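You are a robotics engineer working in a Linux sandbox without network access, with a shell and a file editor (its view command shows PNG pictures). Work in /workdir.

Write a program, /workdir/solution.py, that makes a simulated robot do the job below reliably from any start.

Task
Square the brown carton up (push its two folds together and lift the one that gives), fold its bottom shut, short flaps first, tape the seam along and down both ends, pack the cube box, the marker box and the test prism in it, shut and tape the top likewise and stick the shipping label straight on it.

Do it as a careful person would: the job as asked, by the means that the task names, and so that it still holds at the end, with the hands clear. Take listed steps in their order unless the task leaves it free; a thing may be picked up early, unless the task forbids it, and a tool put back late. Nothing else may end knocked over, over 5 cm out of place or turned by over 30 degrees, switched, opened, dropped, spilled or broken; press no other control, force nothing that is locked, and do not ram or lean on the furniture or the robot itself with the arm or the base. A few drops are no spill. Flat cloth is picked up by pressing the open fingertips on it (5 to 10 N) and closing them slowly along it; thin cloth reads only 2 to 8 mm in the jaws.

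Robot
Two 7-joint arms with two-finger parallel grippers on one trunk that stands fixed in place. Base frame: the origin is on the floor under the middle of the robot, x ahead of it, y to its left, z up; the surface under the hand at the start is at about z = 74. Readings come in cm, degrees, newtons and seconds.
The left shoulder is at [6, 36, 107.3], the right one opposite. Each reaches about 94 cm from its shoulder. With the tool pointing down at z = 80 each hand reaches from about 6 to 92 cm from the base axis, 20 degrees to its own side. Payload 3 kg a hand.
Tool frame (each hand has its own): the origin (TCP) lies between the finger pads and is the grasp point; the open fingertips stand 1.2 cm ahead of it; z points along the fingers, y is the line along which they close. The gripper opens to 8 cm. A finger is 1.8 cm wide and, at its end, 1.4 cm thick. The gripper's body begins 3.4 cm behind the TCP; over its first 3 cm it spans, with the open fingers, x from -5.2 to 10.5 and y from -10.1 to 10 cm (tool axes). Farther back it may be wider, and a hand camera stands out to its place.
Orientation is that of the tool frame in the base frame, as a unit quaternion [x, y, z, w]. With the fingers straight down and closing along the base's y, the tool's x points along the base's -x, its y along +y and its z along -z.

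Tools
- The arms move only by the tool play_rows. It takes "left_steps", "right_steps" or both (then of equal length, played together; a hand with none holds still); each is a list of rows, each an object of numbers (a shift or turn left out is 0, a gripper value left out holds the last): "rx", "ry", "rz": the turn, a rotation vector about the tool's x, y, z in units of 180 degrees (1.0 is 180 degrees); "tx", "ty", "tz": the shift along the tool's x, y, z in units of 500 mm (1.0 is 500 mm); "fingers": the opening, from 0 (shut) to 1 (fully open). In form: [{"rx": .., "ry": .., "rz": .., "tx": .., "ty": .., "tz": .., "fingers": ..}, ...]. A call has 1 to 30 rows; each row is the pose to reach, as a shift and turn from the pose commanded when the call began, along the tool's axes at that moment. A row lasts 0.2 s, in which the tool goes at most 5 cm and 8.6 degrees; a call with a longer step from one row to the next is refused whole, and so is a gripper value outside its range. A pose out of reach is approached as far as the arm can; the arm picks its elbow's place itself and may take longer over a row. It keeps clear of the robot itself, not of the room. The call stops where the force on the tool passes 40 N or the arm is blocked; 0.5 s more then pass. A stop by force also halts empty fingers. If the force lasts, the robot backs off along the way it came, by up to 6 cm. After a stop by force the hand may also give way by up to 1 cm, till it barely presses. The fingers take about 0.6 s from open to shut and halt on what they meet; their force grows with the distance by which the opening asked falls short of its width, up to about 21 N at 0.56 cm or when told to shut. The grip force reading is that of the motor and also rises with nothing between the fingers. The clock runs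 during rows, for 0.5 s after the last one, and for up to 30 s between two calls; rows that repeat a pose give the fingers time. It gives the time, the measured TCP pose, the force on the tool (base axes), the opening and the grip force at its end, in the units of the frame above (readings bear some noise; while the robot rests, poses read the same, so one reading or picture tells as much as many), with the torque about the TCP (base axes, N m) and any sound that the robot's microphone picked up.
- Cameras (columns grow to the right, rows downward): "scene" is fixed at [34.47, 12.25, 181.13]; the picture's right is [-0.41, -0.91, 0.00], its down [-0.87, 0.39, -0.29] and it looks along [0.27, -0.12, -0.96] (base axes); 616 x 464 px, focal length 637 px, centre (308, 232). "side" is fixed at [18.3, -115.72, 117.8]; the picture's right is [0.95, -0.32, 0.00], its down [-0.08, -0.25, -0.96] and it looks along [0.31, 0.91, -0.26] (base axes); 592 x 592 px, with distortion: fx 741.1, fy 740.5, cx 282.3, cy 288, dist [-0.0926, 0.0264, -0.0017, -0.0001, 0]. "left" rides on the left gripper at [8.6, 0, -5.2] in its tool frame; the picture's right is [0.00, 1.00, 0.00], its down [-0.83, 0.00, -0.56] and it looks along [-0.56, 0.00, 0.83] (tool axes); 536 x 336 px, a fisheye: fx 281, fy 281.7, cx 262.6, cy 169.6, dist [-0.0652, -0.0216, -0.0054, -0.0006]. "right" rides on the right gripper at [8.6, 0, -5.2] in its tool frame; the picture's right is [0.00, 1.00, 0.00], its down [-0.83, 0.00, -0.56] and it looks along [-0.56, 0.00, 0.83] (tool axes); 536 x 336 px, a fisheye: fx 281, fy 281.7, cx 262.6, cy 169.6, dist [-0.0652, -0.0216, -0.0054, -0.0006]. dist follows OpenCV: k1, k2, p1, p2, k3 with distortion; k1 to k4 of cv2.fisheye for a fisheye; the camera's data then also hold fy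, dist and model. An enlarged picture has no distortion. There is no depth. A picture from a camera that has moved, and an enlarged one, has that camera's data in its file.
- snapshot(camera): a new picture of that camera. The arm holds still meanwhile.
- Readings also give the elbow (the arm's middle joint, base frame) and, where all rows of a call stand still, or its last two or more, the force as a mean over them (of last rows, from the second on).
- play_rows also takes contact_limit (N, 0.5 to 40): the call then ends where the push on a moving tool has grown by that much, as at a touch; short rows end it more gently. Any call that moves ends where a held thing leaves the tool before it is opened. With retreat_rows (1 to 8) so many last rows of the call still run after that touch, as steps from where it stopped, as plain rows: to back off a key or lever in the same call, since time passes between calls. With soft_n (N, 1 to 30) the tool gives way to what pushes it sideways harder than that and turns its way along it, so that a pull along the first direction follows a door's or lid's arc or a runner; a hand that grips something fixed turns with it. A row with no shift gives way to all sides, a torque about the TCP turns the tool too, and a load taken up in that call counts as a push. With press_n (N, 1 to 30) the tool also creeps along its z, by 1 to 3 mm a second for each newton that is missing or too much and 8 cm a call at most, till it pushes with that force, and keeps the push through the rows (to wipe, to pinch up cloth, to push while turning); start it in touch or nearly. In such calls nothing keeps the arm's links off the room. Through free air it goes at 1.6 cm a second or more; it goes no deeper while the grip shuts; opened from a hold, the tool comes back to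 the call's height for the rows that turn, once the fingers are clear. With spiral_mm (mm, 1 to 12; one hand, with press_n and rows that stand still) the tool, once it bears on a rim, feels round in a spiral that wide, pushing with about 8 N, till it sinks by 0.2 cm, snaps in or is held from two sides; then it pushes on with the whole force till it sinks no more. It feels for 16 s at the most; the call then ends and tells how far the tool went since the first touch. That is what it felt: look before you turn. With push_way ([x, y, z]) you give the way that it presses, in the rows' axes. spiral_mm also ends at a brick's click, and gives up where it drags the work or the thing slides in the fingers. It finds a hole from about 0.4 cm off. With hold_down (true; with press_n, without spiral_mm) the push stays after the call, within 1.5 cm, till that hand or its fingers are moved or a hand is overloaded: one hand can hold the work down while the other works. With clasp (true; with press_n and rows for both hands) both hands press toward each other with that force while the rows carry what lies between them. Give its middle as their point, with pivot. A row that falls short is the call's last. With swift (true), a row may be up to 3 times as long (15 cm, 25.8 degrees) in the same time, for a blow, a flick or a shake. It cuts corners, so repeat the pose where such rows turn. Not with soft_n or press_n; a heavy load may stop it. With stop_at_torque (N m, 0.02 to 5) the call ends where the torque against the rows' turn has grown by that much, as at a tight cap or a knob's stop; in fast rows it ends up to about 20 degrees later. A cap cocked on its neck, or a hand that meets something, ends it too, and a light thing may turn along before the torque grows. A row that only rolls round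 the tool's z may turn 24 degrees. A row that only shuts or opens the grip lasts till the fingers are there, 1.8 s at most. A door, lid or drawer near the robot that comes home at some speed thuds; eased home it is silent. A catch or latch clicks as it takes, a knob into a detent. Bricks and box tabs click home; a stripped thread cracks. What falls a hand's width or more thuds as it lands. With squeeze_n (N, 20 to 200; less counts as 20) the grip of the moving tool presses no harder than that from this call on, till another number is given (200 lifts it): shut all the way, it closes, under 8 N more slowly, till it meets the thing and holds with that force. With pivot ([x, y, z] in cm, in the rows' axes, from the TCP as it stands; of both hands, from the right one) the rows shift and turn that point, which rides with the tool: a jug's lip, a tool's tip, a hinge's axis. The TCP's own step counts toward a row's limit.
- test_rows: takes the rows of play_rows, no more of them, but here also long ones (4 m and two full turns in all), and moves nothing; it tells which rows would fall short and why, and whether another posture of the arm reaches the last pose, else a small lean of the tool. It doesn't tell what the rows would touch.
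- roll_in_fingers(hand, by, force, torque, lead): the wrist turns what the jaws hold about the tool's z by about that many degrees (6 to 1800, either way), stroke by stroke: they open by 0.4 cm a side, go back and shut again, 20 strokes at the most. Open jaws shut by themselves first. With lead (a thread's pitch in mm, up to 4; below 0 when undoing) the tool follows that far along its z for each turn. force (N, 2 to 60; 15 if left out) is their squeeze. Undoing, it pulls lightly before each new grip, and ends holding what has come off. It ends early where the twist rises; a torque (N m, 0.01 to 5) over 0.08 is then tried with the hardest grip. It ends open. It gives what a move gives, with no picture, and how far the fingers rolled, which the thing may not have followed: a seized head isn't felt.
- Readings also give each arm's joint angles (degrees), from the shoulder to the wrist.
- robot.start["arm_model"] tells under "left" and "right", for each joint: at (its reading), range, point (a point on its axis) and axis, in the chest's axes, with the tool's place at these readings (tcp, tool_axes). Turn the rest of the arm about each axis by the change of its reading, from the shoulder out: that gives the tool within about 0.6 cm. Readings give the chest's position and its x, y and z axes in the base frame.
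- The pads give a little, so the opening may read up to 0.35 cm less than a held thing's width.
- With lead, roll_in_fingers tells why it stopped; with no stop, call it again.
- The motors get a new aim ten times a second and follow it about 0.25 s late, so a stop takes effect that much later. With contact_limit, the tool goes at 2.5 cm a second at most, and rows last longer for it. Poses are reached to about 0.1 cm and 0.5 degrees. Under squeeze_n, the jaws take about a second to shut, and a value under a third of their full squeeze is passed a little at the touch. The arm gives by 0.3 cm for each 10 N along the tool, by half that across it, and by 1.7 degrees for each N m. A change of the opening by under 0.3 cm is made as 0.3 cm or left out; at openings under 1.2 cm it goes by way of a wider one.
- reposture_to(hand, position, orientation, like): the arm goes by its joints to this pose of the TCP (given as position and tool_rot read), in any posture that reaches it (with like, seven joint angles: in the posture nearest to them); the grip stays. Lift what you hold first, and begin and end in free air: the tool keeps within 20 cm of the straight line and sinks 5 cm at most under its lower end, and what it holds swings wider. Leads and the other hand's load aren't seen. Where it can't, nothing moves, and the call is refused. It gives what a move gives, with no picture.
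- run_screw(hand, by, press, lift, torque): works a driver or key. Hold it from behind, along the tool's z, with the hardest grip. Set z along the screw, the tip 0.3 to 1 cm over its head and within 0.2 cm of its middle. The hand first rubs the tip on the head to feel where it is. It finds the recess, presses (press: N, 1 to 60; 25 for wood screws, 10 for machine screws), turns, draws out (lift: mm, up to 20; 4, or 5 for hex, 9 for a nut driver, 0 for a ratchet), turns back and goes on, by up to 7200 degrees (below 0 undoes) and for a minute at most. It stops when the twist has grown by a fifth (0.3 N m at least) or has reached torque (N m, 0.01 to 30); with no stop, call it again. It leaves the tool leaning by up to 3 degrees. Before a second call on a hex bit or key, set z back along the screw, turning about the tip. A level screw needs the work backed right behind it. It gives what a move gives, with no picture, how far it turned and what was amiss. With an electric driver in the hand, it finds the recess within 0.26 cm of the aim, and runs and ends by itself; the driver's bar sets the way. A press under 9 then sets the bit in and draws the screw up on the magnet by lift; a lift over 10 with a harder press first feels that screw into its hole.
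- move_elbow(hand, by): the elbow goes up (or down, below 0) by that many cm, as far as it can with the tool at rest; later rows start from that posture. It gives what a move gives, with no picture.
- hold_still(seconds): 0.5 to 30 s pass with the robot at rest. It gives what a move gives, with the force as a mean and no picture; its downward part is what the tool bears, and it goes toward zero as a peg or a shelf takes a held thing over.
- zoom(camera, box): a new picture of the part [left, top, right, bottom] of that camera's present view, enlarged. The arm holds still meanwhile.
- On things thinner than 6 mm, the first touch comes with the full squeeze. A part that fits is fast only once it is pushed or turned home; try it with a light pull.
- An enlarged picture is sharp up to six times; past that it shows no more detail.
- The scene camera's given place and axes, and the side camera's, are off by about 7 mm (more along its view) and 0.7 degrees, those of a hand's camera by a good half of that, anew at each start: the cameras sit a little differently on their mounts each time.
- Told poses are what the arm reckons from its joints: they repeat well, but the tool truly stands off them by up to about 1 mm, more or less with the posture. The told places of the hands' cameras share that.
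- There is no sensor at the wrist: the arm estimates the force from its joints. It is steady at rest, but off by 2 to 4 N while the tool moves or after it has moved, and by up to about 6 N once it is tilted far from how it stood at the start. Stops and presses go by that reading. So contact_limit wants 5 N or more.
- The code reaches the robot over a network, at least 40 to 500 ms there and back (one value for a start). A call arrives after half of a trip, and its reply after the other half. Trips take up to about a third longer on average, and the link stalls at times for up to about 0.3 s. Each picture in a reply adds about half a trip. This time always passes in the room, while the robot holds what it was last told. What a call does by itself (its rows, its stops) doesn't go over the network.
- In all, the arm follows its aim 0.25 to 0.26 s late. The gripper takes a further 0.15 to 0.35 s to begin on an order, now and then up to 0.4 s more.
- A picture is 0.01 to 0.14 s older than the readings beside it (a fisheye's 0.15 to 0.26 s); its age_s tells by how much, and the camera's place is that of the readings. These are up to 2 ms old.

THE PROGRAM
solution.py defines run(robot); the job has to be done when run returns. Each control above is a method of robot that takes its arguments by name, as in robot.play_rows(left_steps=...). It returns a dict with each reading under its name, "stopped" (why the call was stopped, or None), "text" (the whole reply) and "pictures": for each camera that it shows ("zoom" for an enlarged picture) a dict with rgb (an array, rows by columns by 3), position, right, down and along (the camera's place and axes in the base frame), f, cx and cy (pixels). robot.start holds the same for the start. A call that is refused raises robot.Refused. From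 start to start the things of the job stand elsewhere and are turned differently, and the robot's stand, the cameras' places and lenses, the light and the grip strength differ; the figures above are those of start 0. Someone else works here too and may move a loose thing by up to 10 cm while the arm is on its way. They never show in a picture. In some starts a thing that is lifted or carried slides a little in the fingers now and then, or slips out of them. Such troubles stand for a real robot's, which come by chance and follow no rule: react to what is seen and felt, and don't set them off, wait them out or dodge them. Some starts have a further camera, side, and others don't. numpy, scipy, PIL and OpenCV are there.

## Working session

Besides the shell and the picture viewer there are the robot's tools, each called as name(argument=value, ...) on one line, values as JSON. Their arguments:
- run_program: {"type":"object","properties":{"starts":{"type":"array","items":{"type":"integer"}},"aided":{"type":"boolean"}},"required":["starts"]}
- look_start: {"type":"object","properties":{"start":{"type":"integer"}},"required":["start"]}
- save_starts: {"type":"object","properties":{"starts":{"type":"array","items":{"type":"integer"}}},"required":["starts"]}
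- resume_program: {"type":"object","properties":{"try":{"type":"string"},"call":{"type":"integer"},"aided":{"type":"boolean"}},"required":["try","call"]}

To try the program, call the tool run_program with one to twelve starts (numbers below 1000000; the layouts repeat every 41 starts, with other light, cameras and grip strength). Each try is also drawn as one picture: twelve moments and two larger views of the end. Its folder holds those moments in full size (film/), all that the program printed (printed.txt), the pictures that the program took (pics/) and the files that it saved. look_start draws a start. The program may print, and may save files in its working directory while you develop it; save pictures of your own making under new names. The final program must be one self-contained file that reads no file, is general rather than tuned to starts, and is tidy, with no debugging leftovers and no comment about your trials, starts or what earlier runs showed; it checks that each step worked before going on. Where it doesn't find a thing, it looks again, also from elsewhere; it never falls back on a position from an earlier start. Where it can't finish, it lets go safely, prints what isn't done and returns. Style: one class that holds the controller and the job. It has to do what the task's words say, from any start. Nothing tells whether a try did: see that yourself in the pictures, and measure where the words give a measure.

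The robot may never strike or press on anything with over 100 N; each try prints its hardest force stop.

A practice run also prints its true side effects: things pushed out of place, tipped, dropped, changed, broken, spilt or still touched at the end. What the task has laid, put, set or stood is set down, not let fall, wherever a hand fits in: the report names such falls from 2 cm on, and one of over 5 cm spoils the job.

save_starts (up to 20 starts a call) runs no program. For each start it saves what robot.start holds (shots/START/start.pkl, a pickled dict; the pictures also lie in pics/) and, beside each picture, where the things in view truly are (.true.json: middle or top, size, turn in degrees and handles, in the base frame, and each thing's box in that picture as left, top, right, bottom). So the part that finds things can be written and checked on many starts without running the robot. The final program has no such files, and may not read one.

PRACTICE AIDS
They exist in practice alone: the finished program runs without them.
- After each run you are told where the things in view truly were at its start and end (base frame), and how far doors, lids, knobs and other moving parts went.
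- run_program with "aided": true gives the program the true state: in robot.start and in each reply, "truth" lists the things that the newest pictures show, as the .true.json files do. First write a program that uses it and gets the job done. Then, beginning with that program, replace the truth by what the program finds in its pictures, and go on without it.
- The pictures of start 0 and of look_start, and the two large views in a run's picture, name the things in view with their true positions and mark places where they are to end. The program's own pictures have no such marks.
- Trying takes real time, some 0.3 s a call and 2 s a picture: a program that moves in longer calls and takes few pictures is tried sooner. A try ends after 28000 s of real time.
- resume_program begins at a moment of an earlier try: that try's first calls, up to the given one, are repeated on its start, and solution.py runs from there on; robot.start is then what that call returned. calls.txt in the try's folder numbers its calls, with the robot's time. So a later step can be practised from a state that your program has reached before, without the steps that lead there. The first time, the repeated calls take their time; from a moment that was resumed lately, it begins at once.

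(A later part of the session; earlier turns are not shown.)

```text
truly, at the start (base frame, cm): brown carton middle [49.1, -13.5, 74.2], turned -57.0 degrees; cube box middle [69.3, 2.4, 75.5], turned -80.0 degrees; brown carton inside top [45.3, -16.0, 82.3], turned -57.0 degrees; marker box middle [50.7, 10.6, 75.7], turned 60.0 degrees; test prism middle [46.1, 31.1, 75.8], turned 76.0 degrees; shipping label middle [71.2, 22.0, 81.5], turned -74.0 degrees; brown carton back wall middle [57.7, -27.0, 75.1], turned to 178.0 degrees (shut 90.0, open 0.0); brown carton back bottom flap middle [50.1, -31.9, 75.1], turned to 0.0 degrees (shut 90.0, open 0.0); brown carton right wall middle [59.4, -29.5, 74.5], turned to 2.0 degrees (shut 90.0, open 0.0); brown carton right bottom flap middle [52.0, -34.3, 74.5], turned to -0.0 degrees (shut 90.0, open 0.0); label feeder middle [73.7, 22.7, 77.7], turned -74.0 degrees; brown carton back top flap middle [65.4, -22.0, 75.1], turned to 0.0 degrees (shut 90.0, open 0.0); brown carton right top flap middle [66.7, -24.8, 74.5], turned to -0.0 degrees (shut 90.0, open 0.0); brown carton front bottom flap middle [41.4, -18.5, 74.2], turned to 0.0 degrees (shut 90.0, open 0.0); brown carton left wall middle [47.4, -11.0, 74.8], turned to 2.0 degrees (shut 90.0, open 0.0); red tape gun middle [57.4, -52.1, 76.9], turned -6.0 degrees
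truly, at the end (base frame, cm): brown carton middle [58.3, -13.6, 79.3], turned -72.0 degrees; cube box middle [48.2, -8.7, 76.2], turned -165.0 degrees; brown carton inside top [50.5, -16.1, 74.8], turned -72.0 degrees; marker box middle [49.8, -16.6, 76.2], turned -173.0 degrees; test prism middle [49.7, -16.9, 79.8], turned 97.0 degrees; shipping label middle [54.2, -15.2, 84.5], turned -163.0 degrees; brown carton right top flap middle [52.6, -23.1, 83.9], turned to 89.9 degrees (shut 90.0, open 0.0); brown carton back top flap middle [46.7, -17.8, 84.3], turned to 89.9 degrees (shut 90.0, open 0.0); brown carton left top flap middle [48.5, -9.5, 83.9], turned to 89.9 degrees (shut 90.0, open 0.0); brown carton back wall middle [42.8, -19.0, 79.2], turned to 91.9 degrees (shut 90.0, open 0.0); brown carton right wall middle [53.9, -27.0, 79.2], turned to 88.1 degrees (shut 90.0, open 0.0); brown carton left wall middle [47.1, -5.6, 79.2], turned to 88.1 degrees (shut 90.0, open 0.0); brown carton front top flap middle [54.4, -14.8, 84.3], turned to 90.2 degrees (shut 90.0, open 0.0); brown carton right bottom flap middle [52.6, -23.1, 74.6], turned to 89.7 degrees (shut 90.0, open 0.0)
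truly, parts that move: brown carton back wall turns from 90 (shut) to 0 (open) degrees: 178 at the start, 45 to 178 on the way, 91.9 at the end; brown carton back bottom flap turns from 90 (shut) to 0 (open) degrees: 0 at the start, -93.4 to 90.3 on the way, 89.9 at the end; brown carton right wall turns from 90 (shut) to 0 (open) degrees: 2 at the start, 2 to 135 on the way, 88.1 at the end; brown carton right bottom flap turns from 90 (shut) to 0 (open) degrees: -0 at the start, -0 to 151.4 on the way, 89.7 at the end; brown carton back top flap turns from 90 (shut) to 0 (open) degrees: 0 at the start, -89.5 to 90.3 on the way, 89.9 at the end; brown carton right top flap turns from 90 (shut) to 0 (open) degrees: -0 at the start, -2.8 to 149.4 on the way, 89.9 at the end; brown carton front bottom flap turns from 90 (shut) to 0 (open) degrees: 0 at the start, -89.7 to 90.3 on the way, 89.9 at the end; brown carton left wall turns from 90 (shut) to 0 (open) degrees: 2 at the start, 2 to 135 on the way, 88.1 at the end
The carton is packed, taped and labelled.

start 154: the program ran to its end; ended at 1280 s after 524 calls; force stops 0; side effects: none; picture: runs/092_start154/film.png
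truly, at the start (base frame, cm): cube box middle [54.1, 41.5, 75.5], turned 13.0 degrees; brown carton inside top [65.1, 6.3, 82.3], turned -130.0 degrees; marker box middle [69.3, 41.9, 75.7], turned 150.0 degrees; test prism middle [59.1, 27.6, 75.8], turned 9.0 degrees; shipping label middle [73.0, 30.0, 81.5], turned -90.0 degrees; brown carton back top flap middle [65.3, -14.7, 75.1], turned to 0.0 degrees (shut 90.0, open 0.0); brown carton back wall middle [58.2, -8.9, 75.1], turned to 178.0 degrees (shut 90.0, open 0.0); brown carton right top flap middle [63.0, -16.8, 74.5], turned to -0.0 degrees (shut 90.0, open 0.0); brown carton right wall middle [56.3, -11.2, 74.5], turned to 2.0 degrees (shut 90.0, open 0.0); brown carton back bottom flap middle [51.2, -3.0, 75.1], turned to 0.0 degrees (shut 90.0, open 0.0); brown carton right bottom flap middle [49.6, -5.6, 74.5], turned to -0.0 degrees (shut 90.0, open 0.0); brown carton front top flap middle [75.5, -2.5, 74.2], turned to 0.0 degrees (shut 90.0, open 0.0); brown carton left top flap middle [77.1, 0.1, 74.8], turned to 0.0 degrees (shut 90.0, open 0.0); brown carton left wall middle [70.4, 5.7, 74.8], turned to 2.0 degrees (shut 90.0, open 0.0); brown carton front bottom flap middle [61.5, 9.3, 74.2], turned to 0.0 degrees (shut 90.0, open 0.0); brown carton left bottom flap middle [63.7, 11.3, 74.8], turned to 0.0 degrees (shut 90.0, open 0.0)
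truly, at the end (base frame, cm): brown carton middle [58.8, -13.6, 79.3], turned -73.0 degrees; cube box middle [48.3, -8.4, 76.2], turned 18.0 degrees; brown carton inside top [51.0, -15.9, 74.8], turned -73.0 degrees; marker box middle [50.3, -16.3, 76.2], turned 7.0 degrees; test prism middle [50.4, -15.5, 79.7], turned 97.0 degrees; shipping label middle [54.9, -15.0, 84.5], turned -164.0 degrees; brown carton right top flap middle [53.0, -23.0, 83.9], turned to 89.9 degrees (shut 90.0, open 0.0); brown carton back top flap middle [47.2, -17.6, 84.3], turned to 89.9 degrees (shut 90.0, open 0.0); brown carton left top flap middle [49.1, -9.3, 83.9], turned to 89.9 degrees (shut 90.0, open 0.0); brown carton right wall middle [54.2, -26.9, 79.2], turned to 88.2 degrees (shut 90.0, open 0.0); brown carton back wall middle [43.3, -18.8, 79.2], turned to 91.8 degrees (shut 90.0, open 0.0); brown carton left wall middle [47.8, -5.5, 79.2], turned to 88.2 degrees (shut 90.0, open 0.0); brown carton front top flap middle [54.9, -14.8, 84.3], turned to 90.2 degrees (shut 90.0, open 0.0); brown carton right bottom flap middle [53.0, -23.0, 74.6], turned to 89.7 degrees (shut 90.0, open 0.0); red tape gun middle [59.9, -38.2, 76.9], turned 5.0 degrees
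truly, parts that move: brown carton back top flap turns from 90 (shut) to 0 (open) degrees: 0 at the start, -89.6 to 90.3 on the way, 89.9 at the end; brown carton back wall turns from 90 (shut) to 0 (open) degrees: 178 at the start, 45 to 178 on the way, 91.8 at the end; brown carton right top flap turns from 90 (shut) to 0 (open) degrees: -0 at the start, -3.2 to 147.9 on the way, 89.9 at the end; brown carton right wall turns from 90 (shut) to 0 (open) degrees: 2 at the start, 2 to 135 on the way, 88.2 at the end; brown carton back bottom flap turns from 90 (shut) to 0 (open) degrees: 0 at the start, -93.7 to 90.3 on the way, 89.9 at the end; brown carton right bottom flap turns from 90 (shut) to 0 (open) degrees: -0 at the start, -0 to 151.1 on the way, 89.7 at the end; brown carton front top flap turns from 90 (shut) to 0 (open) degrees: 0 at the start, -93 to 90.3 on the way, 90.2 at the end; brown carton left top flap turns from 90 (shut) to 0 (open) degrees: 0 at the start, 0 to 139.4 on the way, 89.9 at the end
The carton is packed, taped and labelled.

start 155: the program ran to its end; ended at 1477 s after 536 calls; force stops 0; side effects: none; picture: runs/092_start155/film.png
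truly, at the start (base frame, cm): brown carton middle [65.8, -11.7, 74.2], turned -83.0 degrees; cube box middle [74.1, 17.3, 75.5], turned -98.0 degrees; brown carton inside top [61.3, -12.2, 82.3], turned -83.0 degrees; marker box middle [75.9, 32.8, 75.7], turned -88.0 degrees; test prism middle [65.5, 27.9, 75.8], turned -67.0 degrees; shipping label middle [83.0, 20.0, 81.5], turned -90.0 degrees; brown carton left bottom flap middle [56.7, -9.7, 74.8], turned to 0.0 degrees (shut 90.0, open 0.0); brown carton front bottom flap middle [56.7, -12.7, 74.2], turned to 0.0 degrees (shut 90.0, open 0.0); brown carton left wall middle [65.4, -8.7, 74.8], turned to 2.0 degrees (shut 90.0, open 0.0); brown carton back bottom flap middle [58.6, -28.6, 75.1], turned to 0.0 degrees (shut 90.0, open 0.0); brown carton back wall middle [67.7, -27.5, 75.1], turned to 178.0 degrees (shut 90.0, open 0.0); brown carton right bottom flap middle [59.4, -31.6, 74.5], turned to -0.0 degrees (shut 90.0, open 0.0); brown carton left top flap middle [74.1, -7.6, 74.8], turned to 0.0 degrees (shut 90.0, open 0.0); brown carton front top flap middle [74.8, -10.6, 74.2], turned to 0.0 degrees (shut 90.0, open 0.0); brown carton right wall middle [68.0, -30.6, 74.5], turned to 2.0 degrees (shut 90.0, open 0.0); brown carton back top flap middle [76.7, -26.5, 75.1], turned to 0.0 degrees (shut 90.0, open 0.0)
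truly, at the end (base frame, cm): brown carton middle [64.8, -9.2, 79.3], turned -72.0 degrees; cube box middle [54.3, -4.4, 76.2], turned 18.0 degrees; brown carton inside top [57.1, -11.8, 74.8], turned -72.0 degrees; marker box middle [56.3, -12.3, 76.2], turned -172.0 degrees; test prism middle [56.9, -12.3, 79.7], turned -81.0 degrees; shipping label middle [60.9, -10.7, 84.5], turned -162.0 degrees; brown carton right top flap middle [59.3, -18.8, 83.9], turned to 89.9 degrees (shut 90.0, open 0.0); brown carton back top flap middle [53.3, -13.6, 84.3], turned to 89.9 degrees (shut 90.0, open 0.0); brown carton left top flap middle [55.0, -5.3, 83.9], turned to 89.9 degrees (shut 90.0, open 0.0); brown carton left wall middle [53.6, -1.4, 79.2], turned to 88.3 degrees (shut 90.0, open 0.0); brown carton right wall middle [60.7, -22.7, 79.2], turned to 88.3 degrees (shut 90.0, open 0.0); brown carton back wall middle [49.4, -14.9, 79.2], turned to 91.7 degrees (shut 90.0, open 0.0); brown carton front top flap middle [61.0, -10.5, 84.3], turned to 90.2 degrees (shut 90.0, open 0.0); brown carton right bottom flap middle [59.3, -18.8, 74.6], turned to 89.7 degrees (shut 90.0, open 0.0)
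truly, parts that move: brown carton left bottom flap turns from 90 (shut) to 0 (open) degrees: 0 at the start, 0 to 150.7 on the way, 89.7 at the end; brown carton front bottom flap turns from 90 (shut) to 0 (open) degrees: 0 at the start, -90.7 to 90.3 on the way, 89.9 at the end; brown carton left wall turns from 90 (shut) to 0 (open) degrees: 2 at the start, 2 to 135 on the way, 88.3 at the end; brown carton back bottom flap turns from 90 (shut) to 0 (open) degrees: 0 at the start, -94.5 to 90.3 on the way, 89.9 at the end; brown carton back wall turns from 90 (shut) to 0 (open) degrees: 178 at the start, 45 to 178 on the way, 91.7 at the end; brown carton right bottom flap turns from 90 (shut) to 0 (open) degrees: -0 at the start, -0 to 149.8 on the way, 89.7 at the end; brown carton left top flap turns from 90 (shut) to 0 (open) degrees: 0 at the start, 0 to 139.6 on the way, 89.9 at the end; brown carton front top flap turns from 90 (shut) to 0 (open) degrees: 0 at the start, -91.3 to 90.3 on the way, 90.2 at the end
The carton is packed, taped and labelled.
```

```bash
cd /workdir; ls runs | tail -15; cat runs/092_start128/printed.txt; echo; cat runs/092_start140/printed.txt; wc -l src/*.py
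```

```text
090_start69
091_start12
091_start14
092_start123
092_start124
092_start126
092_start128
092_start129
092_start130
092_start137
092_start140
092_start141
092_start151
092_start154
092_start155
Stopped, as the carton is not as it should be. Not done: pack it; fold the top's short flaps; fold the top's long flaps; tape the top; stick the label on; put the tape gun back.

Stopped, as the arms have no posture for the next move. Not done: tape the bottom; turn the carton over; pack it; fold the top's short flaps; fold the top's long flaps; tape the top; stick the label on; put the tape gun back.
   256 src/a_head.py
   249 src/b_vision.py
   342 src/c_robot.py
   397 src/d_look.py
   265 src/e_square.py
   153 src/f_fold.py
   347 src/g_tape.py
   165 src/h_pack.py
   111 src/i_label.py
    57 src/y_run.py
  2342 total
```

```bash
cd /workdir; cat src/g_tape.py
```

```text
    # ------------------------------------------------------------ the tape gun

    @staticmethod
    def at_gun(gun):
        """The tool's pose when it holds the gun that lies at that place."""
        return gun.at + GUN_LEVEL * Z + gun.axes @ GUN_GRIP[0], gun.axes @ GUN_GRIP[1]

    def over_gun(self, gun):
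        return shifted(self.at_gun(gun), 9 * Z)

    def look_at_gun(self):
        """The gun's place, if it lies right side up near where it was."""
        above = self.at_gun(self.gun)
        self.prepare({"right": [shifted(above, 22 * Z), shifted(above, 10 * Z), above]})
        self.grip(right=8)
        gun = self.find_gun([self.picture("right")])
        if gun and gun.score > 0.7 and np.linalg.norm(gun.at - self.gun.at) < 14:
            self.note_gun(gun)
            return gun
        return None

    def grasp_gun(self, then):
        """Take the lying gun by its handle; gives the list of moves that suits best, of those from then(gun)."""
        grasp, choices = self.at_gun(self.gun), then(self.gun)
        down = [(*shifted(grasp, 12 * Z), 5.5), (*grasp, 5.5)]
        self.carry("right", None, gun_balls(GUN_GRIP))
        try:
            best = self.prepare(*(joined({"right": down}, *moves) for moves in choices))
        finally:
            self.carry("right")
        self.move(step=2, right=down)
        self.grip(right=0)
        if abs(self.opening("right") - 2.15) > 0.4:
            raise Stopped("the tape gun is not in the hand")
        return choices[best]

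    def release_gun(self, gun):
        self.carry("right")
        self.grip(right=5.5)
        self.note_gun(gun)
        self.try_move(step=2.5, rest=0, right=[shifted(self.aim["right"], 9 * Z)])

    def gun_place(self):
        """Where the gun waits: at the table's right end, nose toward the robot, so that it only has to be tipped up."""
        return place(min(self.near_edge + 26, 75), max(self.right_end + 15, -58), -165)

    def slide_gun(self, goal):
        """Slide the gun to the goal; it is turned, about its roll, at the end of its way that is farther right."""
        def then(gun):
            ends = [each.at + each.axes @ GUN_BALANCE for each in (gun, goal)]
            pivot, least = min(ends, key=lambda end: end[1]), wrap(goal.yaw - gun.yaw)
            turns = [gun.yaw + np.linspace(0, by, 13) for by in (least, least - 360 * np.sign(least)) if abs(by) < 270]
            ways = [[place(*(pivot - turn(Z, yaw) @ GUN_BALANCE)[:2], yaw) for yaw in yaws] + [goal] for yaws in turns]
            return [[{"right": [self.at_gun(spot) for spot in way]}, {"right": [self.over_gun(goal)]}] for way in ways]

        slide, _ = self.grasp_gun(then)
        self.move(step=2, swing=5, **slide)
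        self.release_gun(goal)

    def search_gun(self):
        """Look all over the table for the gun; gives the middle of its handle, the way to its nose, and the views."""
        x = self.near_edge + 12
        views = self.lookout_views()
        for hand, y in (("right", -55), ("right", -35), ("left", 20), ("right", -10)):
            views += self.views_from_above(hand, [vec(x, y, TABLE + 40)])
            found = self.find_handle(views)
            if found:
                break
        else:
            raise RuntimeError("the tape gun is not to be seen on the table")
        above = vec(*found[0][:2], max(found[0][2] + 24, TABLE + 32))
        close = self.views_from_above("right", [above + by for by in ((-6, -13, 0), (-22, 0, 0), (-6, 13, 0))])
        return (*(self.find_handle(views + close) or found), close)

    def lay_down_hanging_gun(self, left, on_edge):
        """Lay the gun, which hangs by its butt, on free table, with the tool's y to its left (1) or right (-1).

        A gun that was taken on its edge comes down on its roll, and is then rolled over to the right.
        """
        middle, start = vec(min(self.near_edge + 19, 66), self.right_end + 21, TABLE), self.aim["right"]

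        def path(yaw, length=28.0):
            way, side = turn(Z, yaw)[:, 0], turn(Z, yaw)[:, 1]
            axes = frame(leaning(-way, 0 if on_edge else 25), y=left * side)
            nose = middle + 14 * way + 6 * on_edge * side
            line = np.linspace(start[0] * (1, 1, 0) + TABLE * Z, nose, 12)
            clear = next((h for h in (3, 10, 23)
                          if min(distance_to(line + Z * (h + 6), box).min() for box in self.boxes()) > 6), 31)
            top, end = Z * max(TABLE + 29 + clear, start[0][2]), 8.1 if on_edge else GUN_LEVEL
            arc = [(nose - way * length * cos(a) + Z * (end + (length - end) * sin(a)), axes)
                   for a in range(90, -1, -6)]
            rim = nose - way * length - 2.7 * side
            arc += [(rim + turn(way, a) @ (arc[-1][0] - rim), turn(way, a) @ axes) for a in (14, 28, 42)] * on_edge
            return [start, (start[0] * (1, 1, 0) + top, start[1]), (nose * (1, 1, 0) + top, axes),
                    (nose + 32 * Z, axes), *arc]

        def lying(yaw):
            return place(*(middle - turn(Z, yaw) @ GUN_BALANCE)[:2], yaw)

        yaw = min(range(0, 360, 45), key=lambda yaw: self.plan({"right": 0}, right=path(yaw))[0]
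                  + self.plan(right=[self.at_gun(lying(yaw))])[0]
                  + min(hand_gap(path(yaw), self.boxes()) - 2, 0) ** 2 * 10)
        self.move(step=2.5, right=path(yaw)[1:4])
        self.try_move(step=0.3, rest=0, options={"contact_limit": 7}, right=path(yaw, 22)[4:5])
        self.move(step=1.5, swing=5, right=path(yaw, self.pose("right")[0][2] - TABLE)[5:])
        self.carry("right")
        self.grip(right=7)
        self.withdraw(step=1, right=-6 * self.aim["right"][1][:, 2])
        self.release_gun(lying(yaw))

    def fetch_gun(self):
        """Find the fallen gun; unless it lies well, lift it by its butt and lay it right side up on the right."""
        self.things.pop("tape gun", None)
        middle, along, views = self.search_gun()
        way, butt, lying = unit(along * (1, 1, 0)), middle - 4 * along, self.find_gun(views)
        if lying and lying.score > 0.7 and 3 < np.linalg.norm(lying.at - self.gun.at) < 14:
            return self.note_gun(lying)
        butt[2] = max(butt[2], TABLE + 2)
        self.things["tape gun"] = [block(middle + 16 * along, frame(along, x=Z), (10, 16, 19))]
        ways = [[(butt - 10 * axes[:, 2] + 8 * Z, axes, 7.5), (butt - 5 * axes[:, 2], axes, 7.5), (butt, axes, 7.5),
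                 (butt + 5 * way + 29 * Z, frame(leaning(-way, lean / 2), x=axes[:, 0]))]
                for lean in (20, 0, -20) for axes in (frame(leaning(-way, lean), x=camera * way) for camera in (1, -1))]
        room = [min(hand_gap(poses[:3], self.boxes()), 1) for poses in ways]
        ways = [poses for poses, gap in zip(ways, room) if gap > max(room) - 1]
        poses = ways[self.prepare(*({"right": poses} for poses in ways))]
        self.move(step=2, right=poses[:2])
        self.try_move(step=0.5, options={"contact_limit": 10}, right=poses[2:3])
        self.grip(right=0)
        if not 1.7 < self.opening("right") < 4:
            raise Stopped("the tape gun is not in the hand")
        on_edge = self.opening("right") > 2.7
        left = np.sign(poses[2][1][:, 1] @ np.cross(Z, way)) * (1 if on_edge or lying and lying.score > 0.7 else -1)
        self.carry("right", "tape gun", [((0, 0, z), 5) for z in (10, 17, 24)])
        self.move(step=1.5, right=poses[3:])
        self.lay_down_hanging_gun(left, on_edge)

    def bring_gun_to(self, goal):
        for _ in range(8):
            gun = self.look_at_gun()
            if gun is None:
                self.attempt(self.fetch_gun)
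            elif np.linalg.norm(gun.at - goal.at) > 2.5 or abs(wrap(gun.yaw - goal.yaw)) > 12:
                self.attempt(self.slide_gun, goal)
            else:
                return
            if self.held["right"]:
                self.attempt(self.lay_down_hanging_gun, 1, False)
        raise RuntimeError("the tape gun could not be moved")

    def gun_slide(self):
        """How far the held gun has slid out along its handle, by where the hand's camera sees its red parts."""
        view, (position, axes) = self.picture("right"), self.pose("right")
        red = colour_mask(view, "red")

        def overlap(slide):
            handle, hub, roll = (
                outline(view, [position + (part + (slide, 0, -GUN_LEVEL) - GUN_GRIP[0]) @ GUN_GRIP[1] @ axes.T])[0]
                for part in (*GUN_RED, GUN_ROLL))
            drawn = np.maximum(hub, handle * (1 - roll))
            return (drawn * red).sum() / (np.maximum(drawn, red).sum() + 1)

        slide = max(np.arange(0, 10, 0.25), key=overlap)
        return slide if overlap(slide) > 0.3 else 0.0

    def raising(self, gun, slide=0.0):
        """The tool's poses that stand the lying gun on its nose, which slides on the table toward the carton."""
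        nose = vec(ROLLER[0] + 1.1, ROLLER[1], -GUN_LEVEL)
        start, poses = gun.at + gun.axes @ (*nose[:2], 0), []
        spot = self.carton.at + 22 * self.carton.u + GUN_LEVEL * self.carton.v
        for share in np.linspace(0, 1, 17):
            pitch = share ** 2
            axes = turn(Z, gun.yaw + wrap(self.carton.yaw - 90 - gun.yaw) * share) @ turn(Y, 90 * pitch)
            at = start + (spot - start) * share + Z * (0.1 * (share > 0) + 3 * max(0, pitch - 0.6))
            poses.append((at + axes @ (GUN_GRIP[0] - slide * X - nose), axes @ GUN_GRIP[1]))
        return poses

    def take_gun(self):
        """Hold the long flaps shut with the left hand, and tip the gun up with the right."""
        parts = self.taping_parts()
        self.grasp_gun(lambda gun: [[parts["close"], {"right": self.raising(gun)}, *list(parts.values())[1:]]])
        self.move(step=0.8, **parts["close"])
        self.move(step=0.4, **parts["hold"])
        if self.force("left")[2] > 21:
            raise Stopped("the long flaps do not close")
        self.carry("right", "tape gun", gun_balls(GUN_GRIP))
        self.move(step=2, swing=5, rest=0, right=self.raising(self.gun))

    def lay_gun_down(self, over_carton=True):
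        goal = self.gun_place()
        way = self.raising(goal, self.gun_slide())[::-1]
        way.insert(0, shifted(way[0], Z * (hinge_height(self.lower) + 3) * over_carton))
        self.swing_elbow("right", {"right": way})
        if self.plan({"right": 0}, right=[self.aim["right"], *way])[0] > 60:
            self.prepare({"right": way})
        self.move(step=3, rest=0, right=way[:2])
        self.move(step=2, swing=5, right=way[2:])
        self.release_gun(goal)

    def roller_at(self, along, height, tilt):
        """The tool's pose with the roller that far along the seam and over the top; tilt leans the handle forward."""
        way = -self.carton.u
        x, y = -Z * cos(tilt) - way * sin(tilt), Z * sin(tilt) - way * cos(tilt)
        axes = np.column_stack([x, y, np.cross(x, y)])
        roller = self.hinge() + way * along + Z * (CARD + height)
        return roller + axes @ (GUN_GRIP[0] - ROLLER), axes @ GUN_GRIP[1]

    def straddle(self, along, height, opening):
        """The left fingertips over both long flaps, that far along the seam."""
        way = -self.carton.u
        return self.hinge() + way * along + Z * (CARD + height + TIP), frame(leaning(way, 5), x=way), opening

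    def taping_parts(self, sink=0.0, firm=0.0):
        """The moves of a pass of tape, by name.

        `sink` is how much lower than reckoned the roller meets the top, `firm` how much deeper it aims into the card.
        """
        r, edge = ROLLER_RADIUS, LENGTH / 2 + CARD
        wall, top, first, second = edge + r, r - 0.4 - firm / 3, -edge - r + 0.9 + firm, edge + r - 1.15 - firm

        def gun(*points):
            return {"right": [self.roller_at(along, height - sink, tilt) for along, height, tilt in points]}

        def hold(*points):
            return {"left": [self.straddle(*point) for point in points]}

        def aside(height, out):
            u, v = self.carton.u, self.carton.v
            axes = turn(v, -45) @ frame(leaning(v, 36), x=v)
            corner = axes @ (0.9, 1.4 * np.sign(-axes[2, 1]), TIP)
            return self.hinge() - 8 * u + v * (7 + out) + Z * (CARD + height) - corner, axes, 0

        return {
            "close": hold((9.3, 10, 8), (9.3, 5, 8), (9.3, 2, 7.5), (9.3, 0.3, 5)),
            "hold": hold((9.3, -0.8, 5)),
            "come": gun((-wall - 3, -5.8, -30), (-wall - 1.2, -5.8, -47)),
            "first end": gun((first, -5.8, -47), (first, -0.5, -47), (-wall + 0.7, r + 0.6, -47)),
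            "over": gun((-wall + 1, r + 0.7, -3), (-10.4, r + 0.7, -3)),
            "touch": gun((-10.4, r - 1.2, -3)),
            "set in": gun((-10.4, top, -3), (-7.5, top, -3)),
            "first half": gun((-7.5, top, -3), (0.5, top, -3)),
            "change": {"left": [self.straddle(10.5, 3, 5), shifted(self.straddle(15, 5, 0), 10 * self.carton.v),
                                aside(4, 4), aside(1, 0)]},
            "steady": {"left": [aside(-1.05, 0)]},
            "second half": gun((0.5, top, -3), (10, top, -3)),
            "round": gun((11, r - 0.3, 3),
                         *((edge + (r - 0.5) * sin(a), (r - 0.5) * cos(a), a * 76 / 90) for a in (30, 60, 90))),
            "second end": gun((second, -0.5, 76), (second, -5.3, 76)),
            "cut": gun((wall - 0.6, -5, 60), (wall - 0.6, -4.5, 42), (wall - 0.3, -4.5, 34)),
            "leave": gun((wall + 3, -4, 34), (wall + 6, 5, 20)),
            "let go": {"left": [aside(4, 3), aside(12, 6)]},
            "back": gun((0, 5, 0), (-22, 5, 0)),
        }

    def roll_on(self, name, sink, back):
        """Lay a stretch of tape; unless the tape is heard to run, go back by those moves and press harder."""
        for firm in (0, 0.5, 1):
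            self.sounds.clear()
            self.move(step=0.55, swing=4, **self.taping_parts(sink, firm)[name])
            if "rip" in self.sounds:
                return
            self.move(step=1, swing=4,
                      right=[self.roller_at(along, height - sink, tilt) for along, height, tilt in back])
        raise Stopped(f"the tape does not take on the {name}")

    def lay_tape(self):
        """One pass: up the first end, along the seam and down the other end, where the tape is cut."""
        parts, wall, clear = self.taping_parts(), LENGTH / 2 + CARD + ROLLER_RADIUS + 1, ROLLER_RADIUS + 0.5
        moves = list(parts.values())

        def play(*moves):
            for name, step in moves:
                self.move(step=step, swing=4, **parts[name])

        def press_lacking():
            return np.clip((8.5 - self.force("right")[2] + weight) * GIVE, -0.15, 0.3)

        self.swing_elbow("right", *moves[2:5])
        for pose in parts["come"]["right"]:
            self.move(step=2, swing=4, right=[pose])
            if self.gun_slide() > 1:
                self.lay_gun_down(over_carton=False)
                raise Stopped("the tape gun has slid in the hand")
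        self.roll_on("first end", 0, [(-wall, clear, -47), (-wall, -5.8, -47)])
        play(("over", 0.6))
        self.swing_elbow("right", *moves[5:])
        weight = self.force("right")[2]
        self.try_move(step=0.12, rest=0, options={"contact_limit": 7}, **parts["touch"])
        sink = self.roller_at(-10.4, ROLLER_RADIUS - 0.2, -3)[0][2] - self.pose("right")[0][2]
        parts = self.taping_parts(sink)
        play(("hold", 0.4), ("set in", 0.55))
        sink += press_lacking()
        self.roll_on("first half", sink, [(0.5, clear, -3), (-7.5, clear, -3)])
        sink += press_lacking()
        parts = self.taping_parts(sink)
        play(("change", 2), ("steady", 0.4))
        self.roll_on("second half", sink, [(10, clear, -3), (0.5, clear, -3)])
        play(("round", 0.6))
        self.roll_on("second end", sink, [(wall, -5.3, 76), (wall, 0, 76)])
        play(("cut", 0.5), ("leave", 1.5), ("let go", 3), ("back", 3))

    def turn_seam_to(self, yaw):
        for _ in range(3):
            if abs(yaw - self.carton.yaw) < 4:
                return
            self.attempt(self.swivel, yaw)
            self.look_at_upright(self.lower, self.carton.flaps)

    def face_gun_arm(self):
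        """Turn the seam across the right arm's reach, which is the only way that the arm can follow it."""
        self.turn_seam_to(heading(self.carton.at - self.arm["right"].point[1]) - 96)

    def bare_stretches(self):
        """How many spots along the seam and down its ends look like the bare card beside them."""
        carton, top, bare = self.carton, self.hinge() + CARD * Z, 0
        for hand, end in zip(HANDS, (-1, 1)):
            out = end * carton.u
            self.prepare(*({hand: [(top + 13 * side + 17 * Z, frame(leaning(side, 5), x=side))]}
                           for side in (turn(Z, by) @ out for by in (0, -15, 15))))
            self.grip(**{hand: 8})
            view = self.picture(hand)
            spots = [top + out * along for along in np.arange(0, 10.5, 2)]
            spots += [top + out * (LENGTH / 2 + CARD) - Z * down for down in (1.3, 3.3)]
            pixels = project(view, np.array([[spot + carton.v * v for v in (-0.8, 0, 0.8, -6, -5, 5, 6)]
                                             for spot in spots]))
            red, blue, light = (np.median(tone[:, 3:], axis=1) - np.median(tone[:, :3], axis=1)
                                for tone in (sample(tone, pixels) for tone in view.tones))
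            bare += np.sum(np.hypot(red - blue, light) < 0.08)
        return bare

    def tape(self):
        """Tape the seam and look the tape over; a pass that leaves a gap is followed by another."""
        for _ in range(5):
            self.face_gun_arm()
            if min(self.carton.flaps[::2]) < 36:
                self.turn_seam_to(STATION_YAW)
                self.fold_long_flaps()
                self.face_gun_arm()
            self.bring_gun_to(self.gun_place())
            laid = self.attempt(self.take_gun) and self.attempt(self.lay_tape)
            if not (self.held["right"] and self.attempt(self.lay_gun_down)):
                if self.held["right"]:
                    self.attempt(self.lay_gun_down)
                self.bring_gun_to(self.gun_place())
            if min(self.look_at_upright(self.lower, SHUT, FOLDED).flaps[::2]) > 80 and self.bare_stretches() <= laid:
                return
        raise RuntimeError("the tape does not cover the seam and its ends")
```

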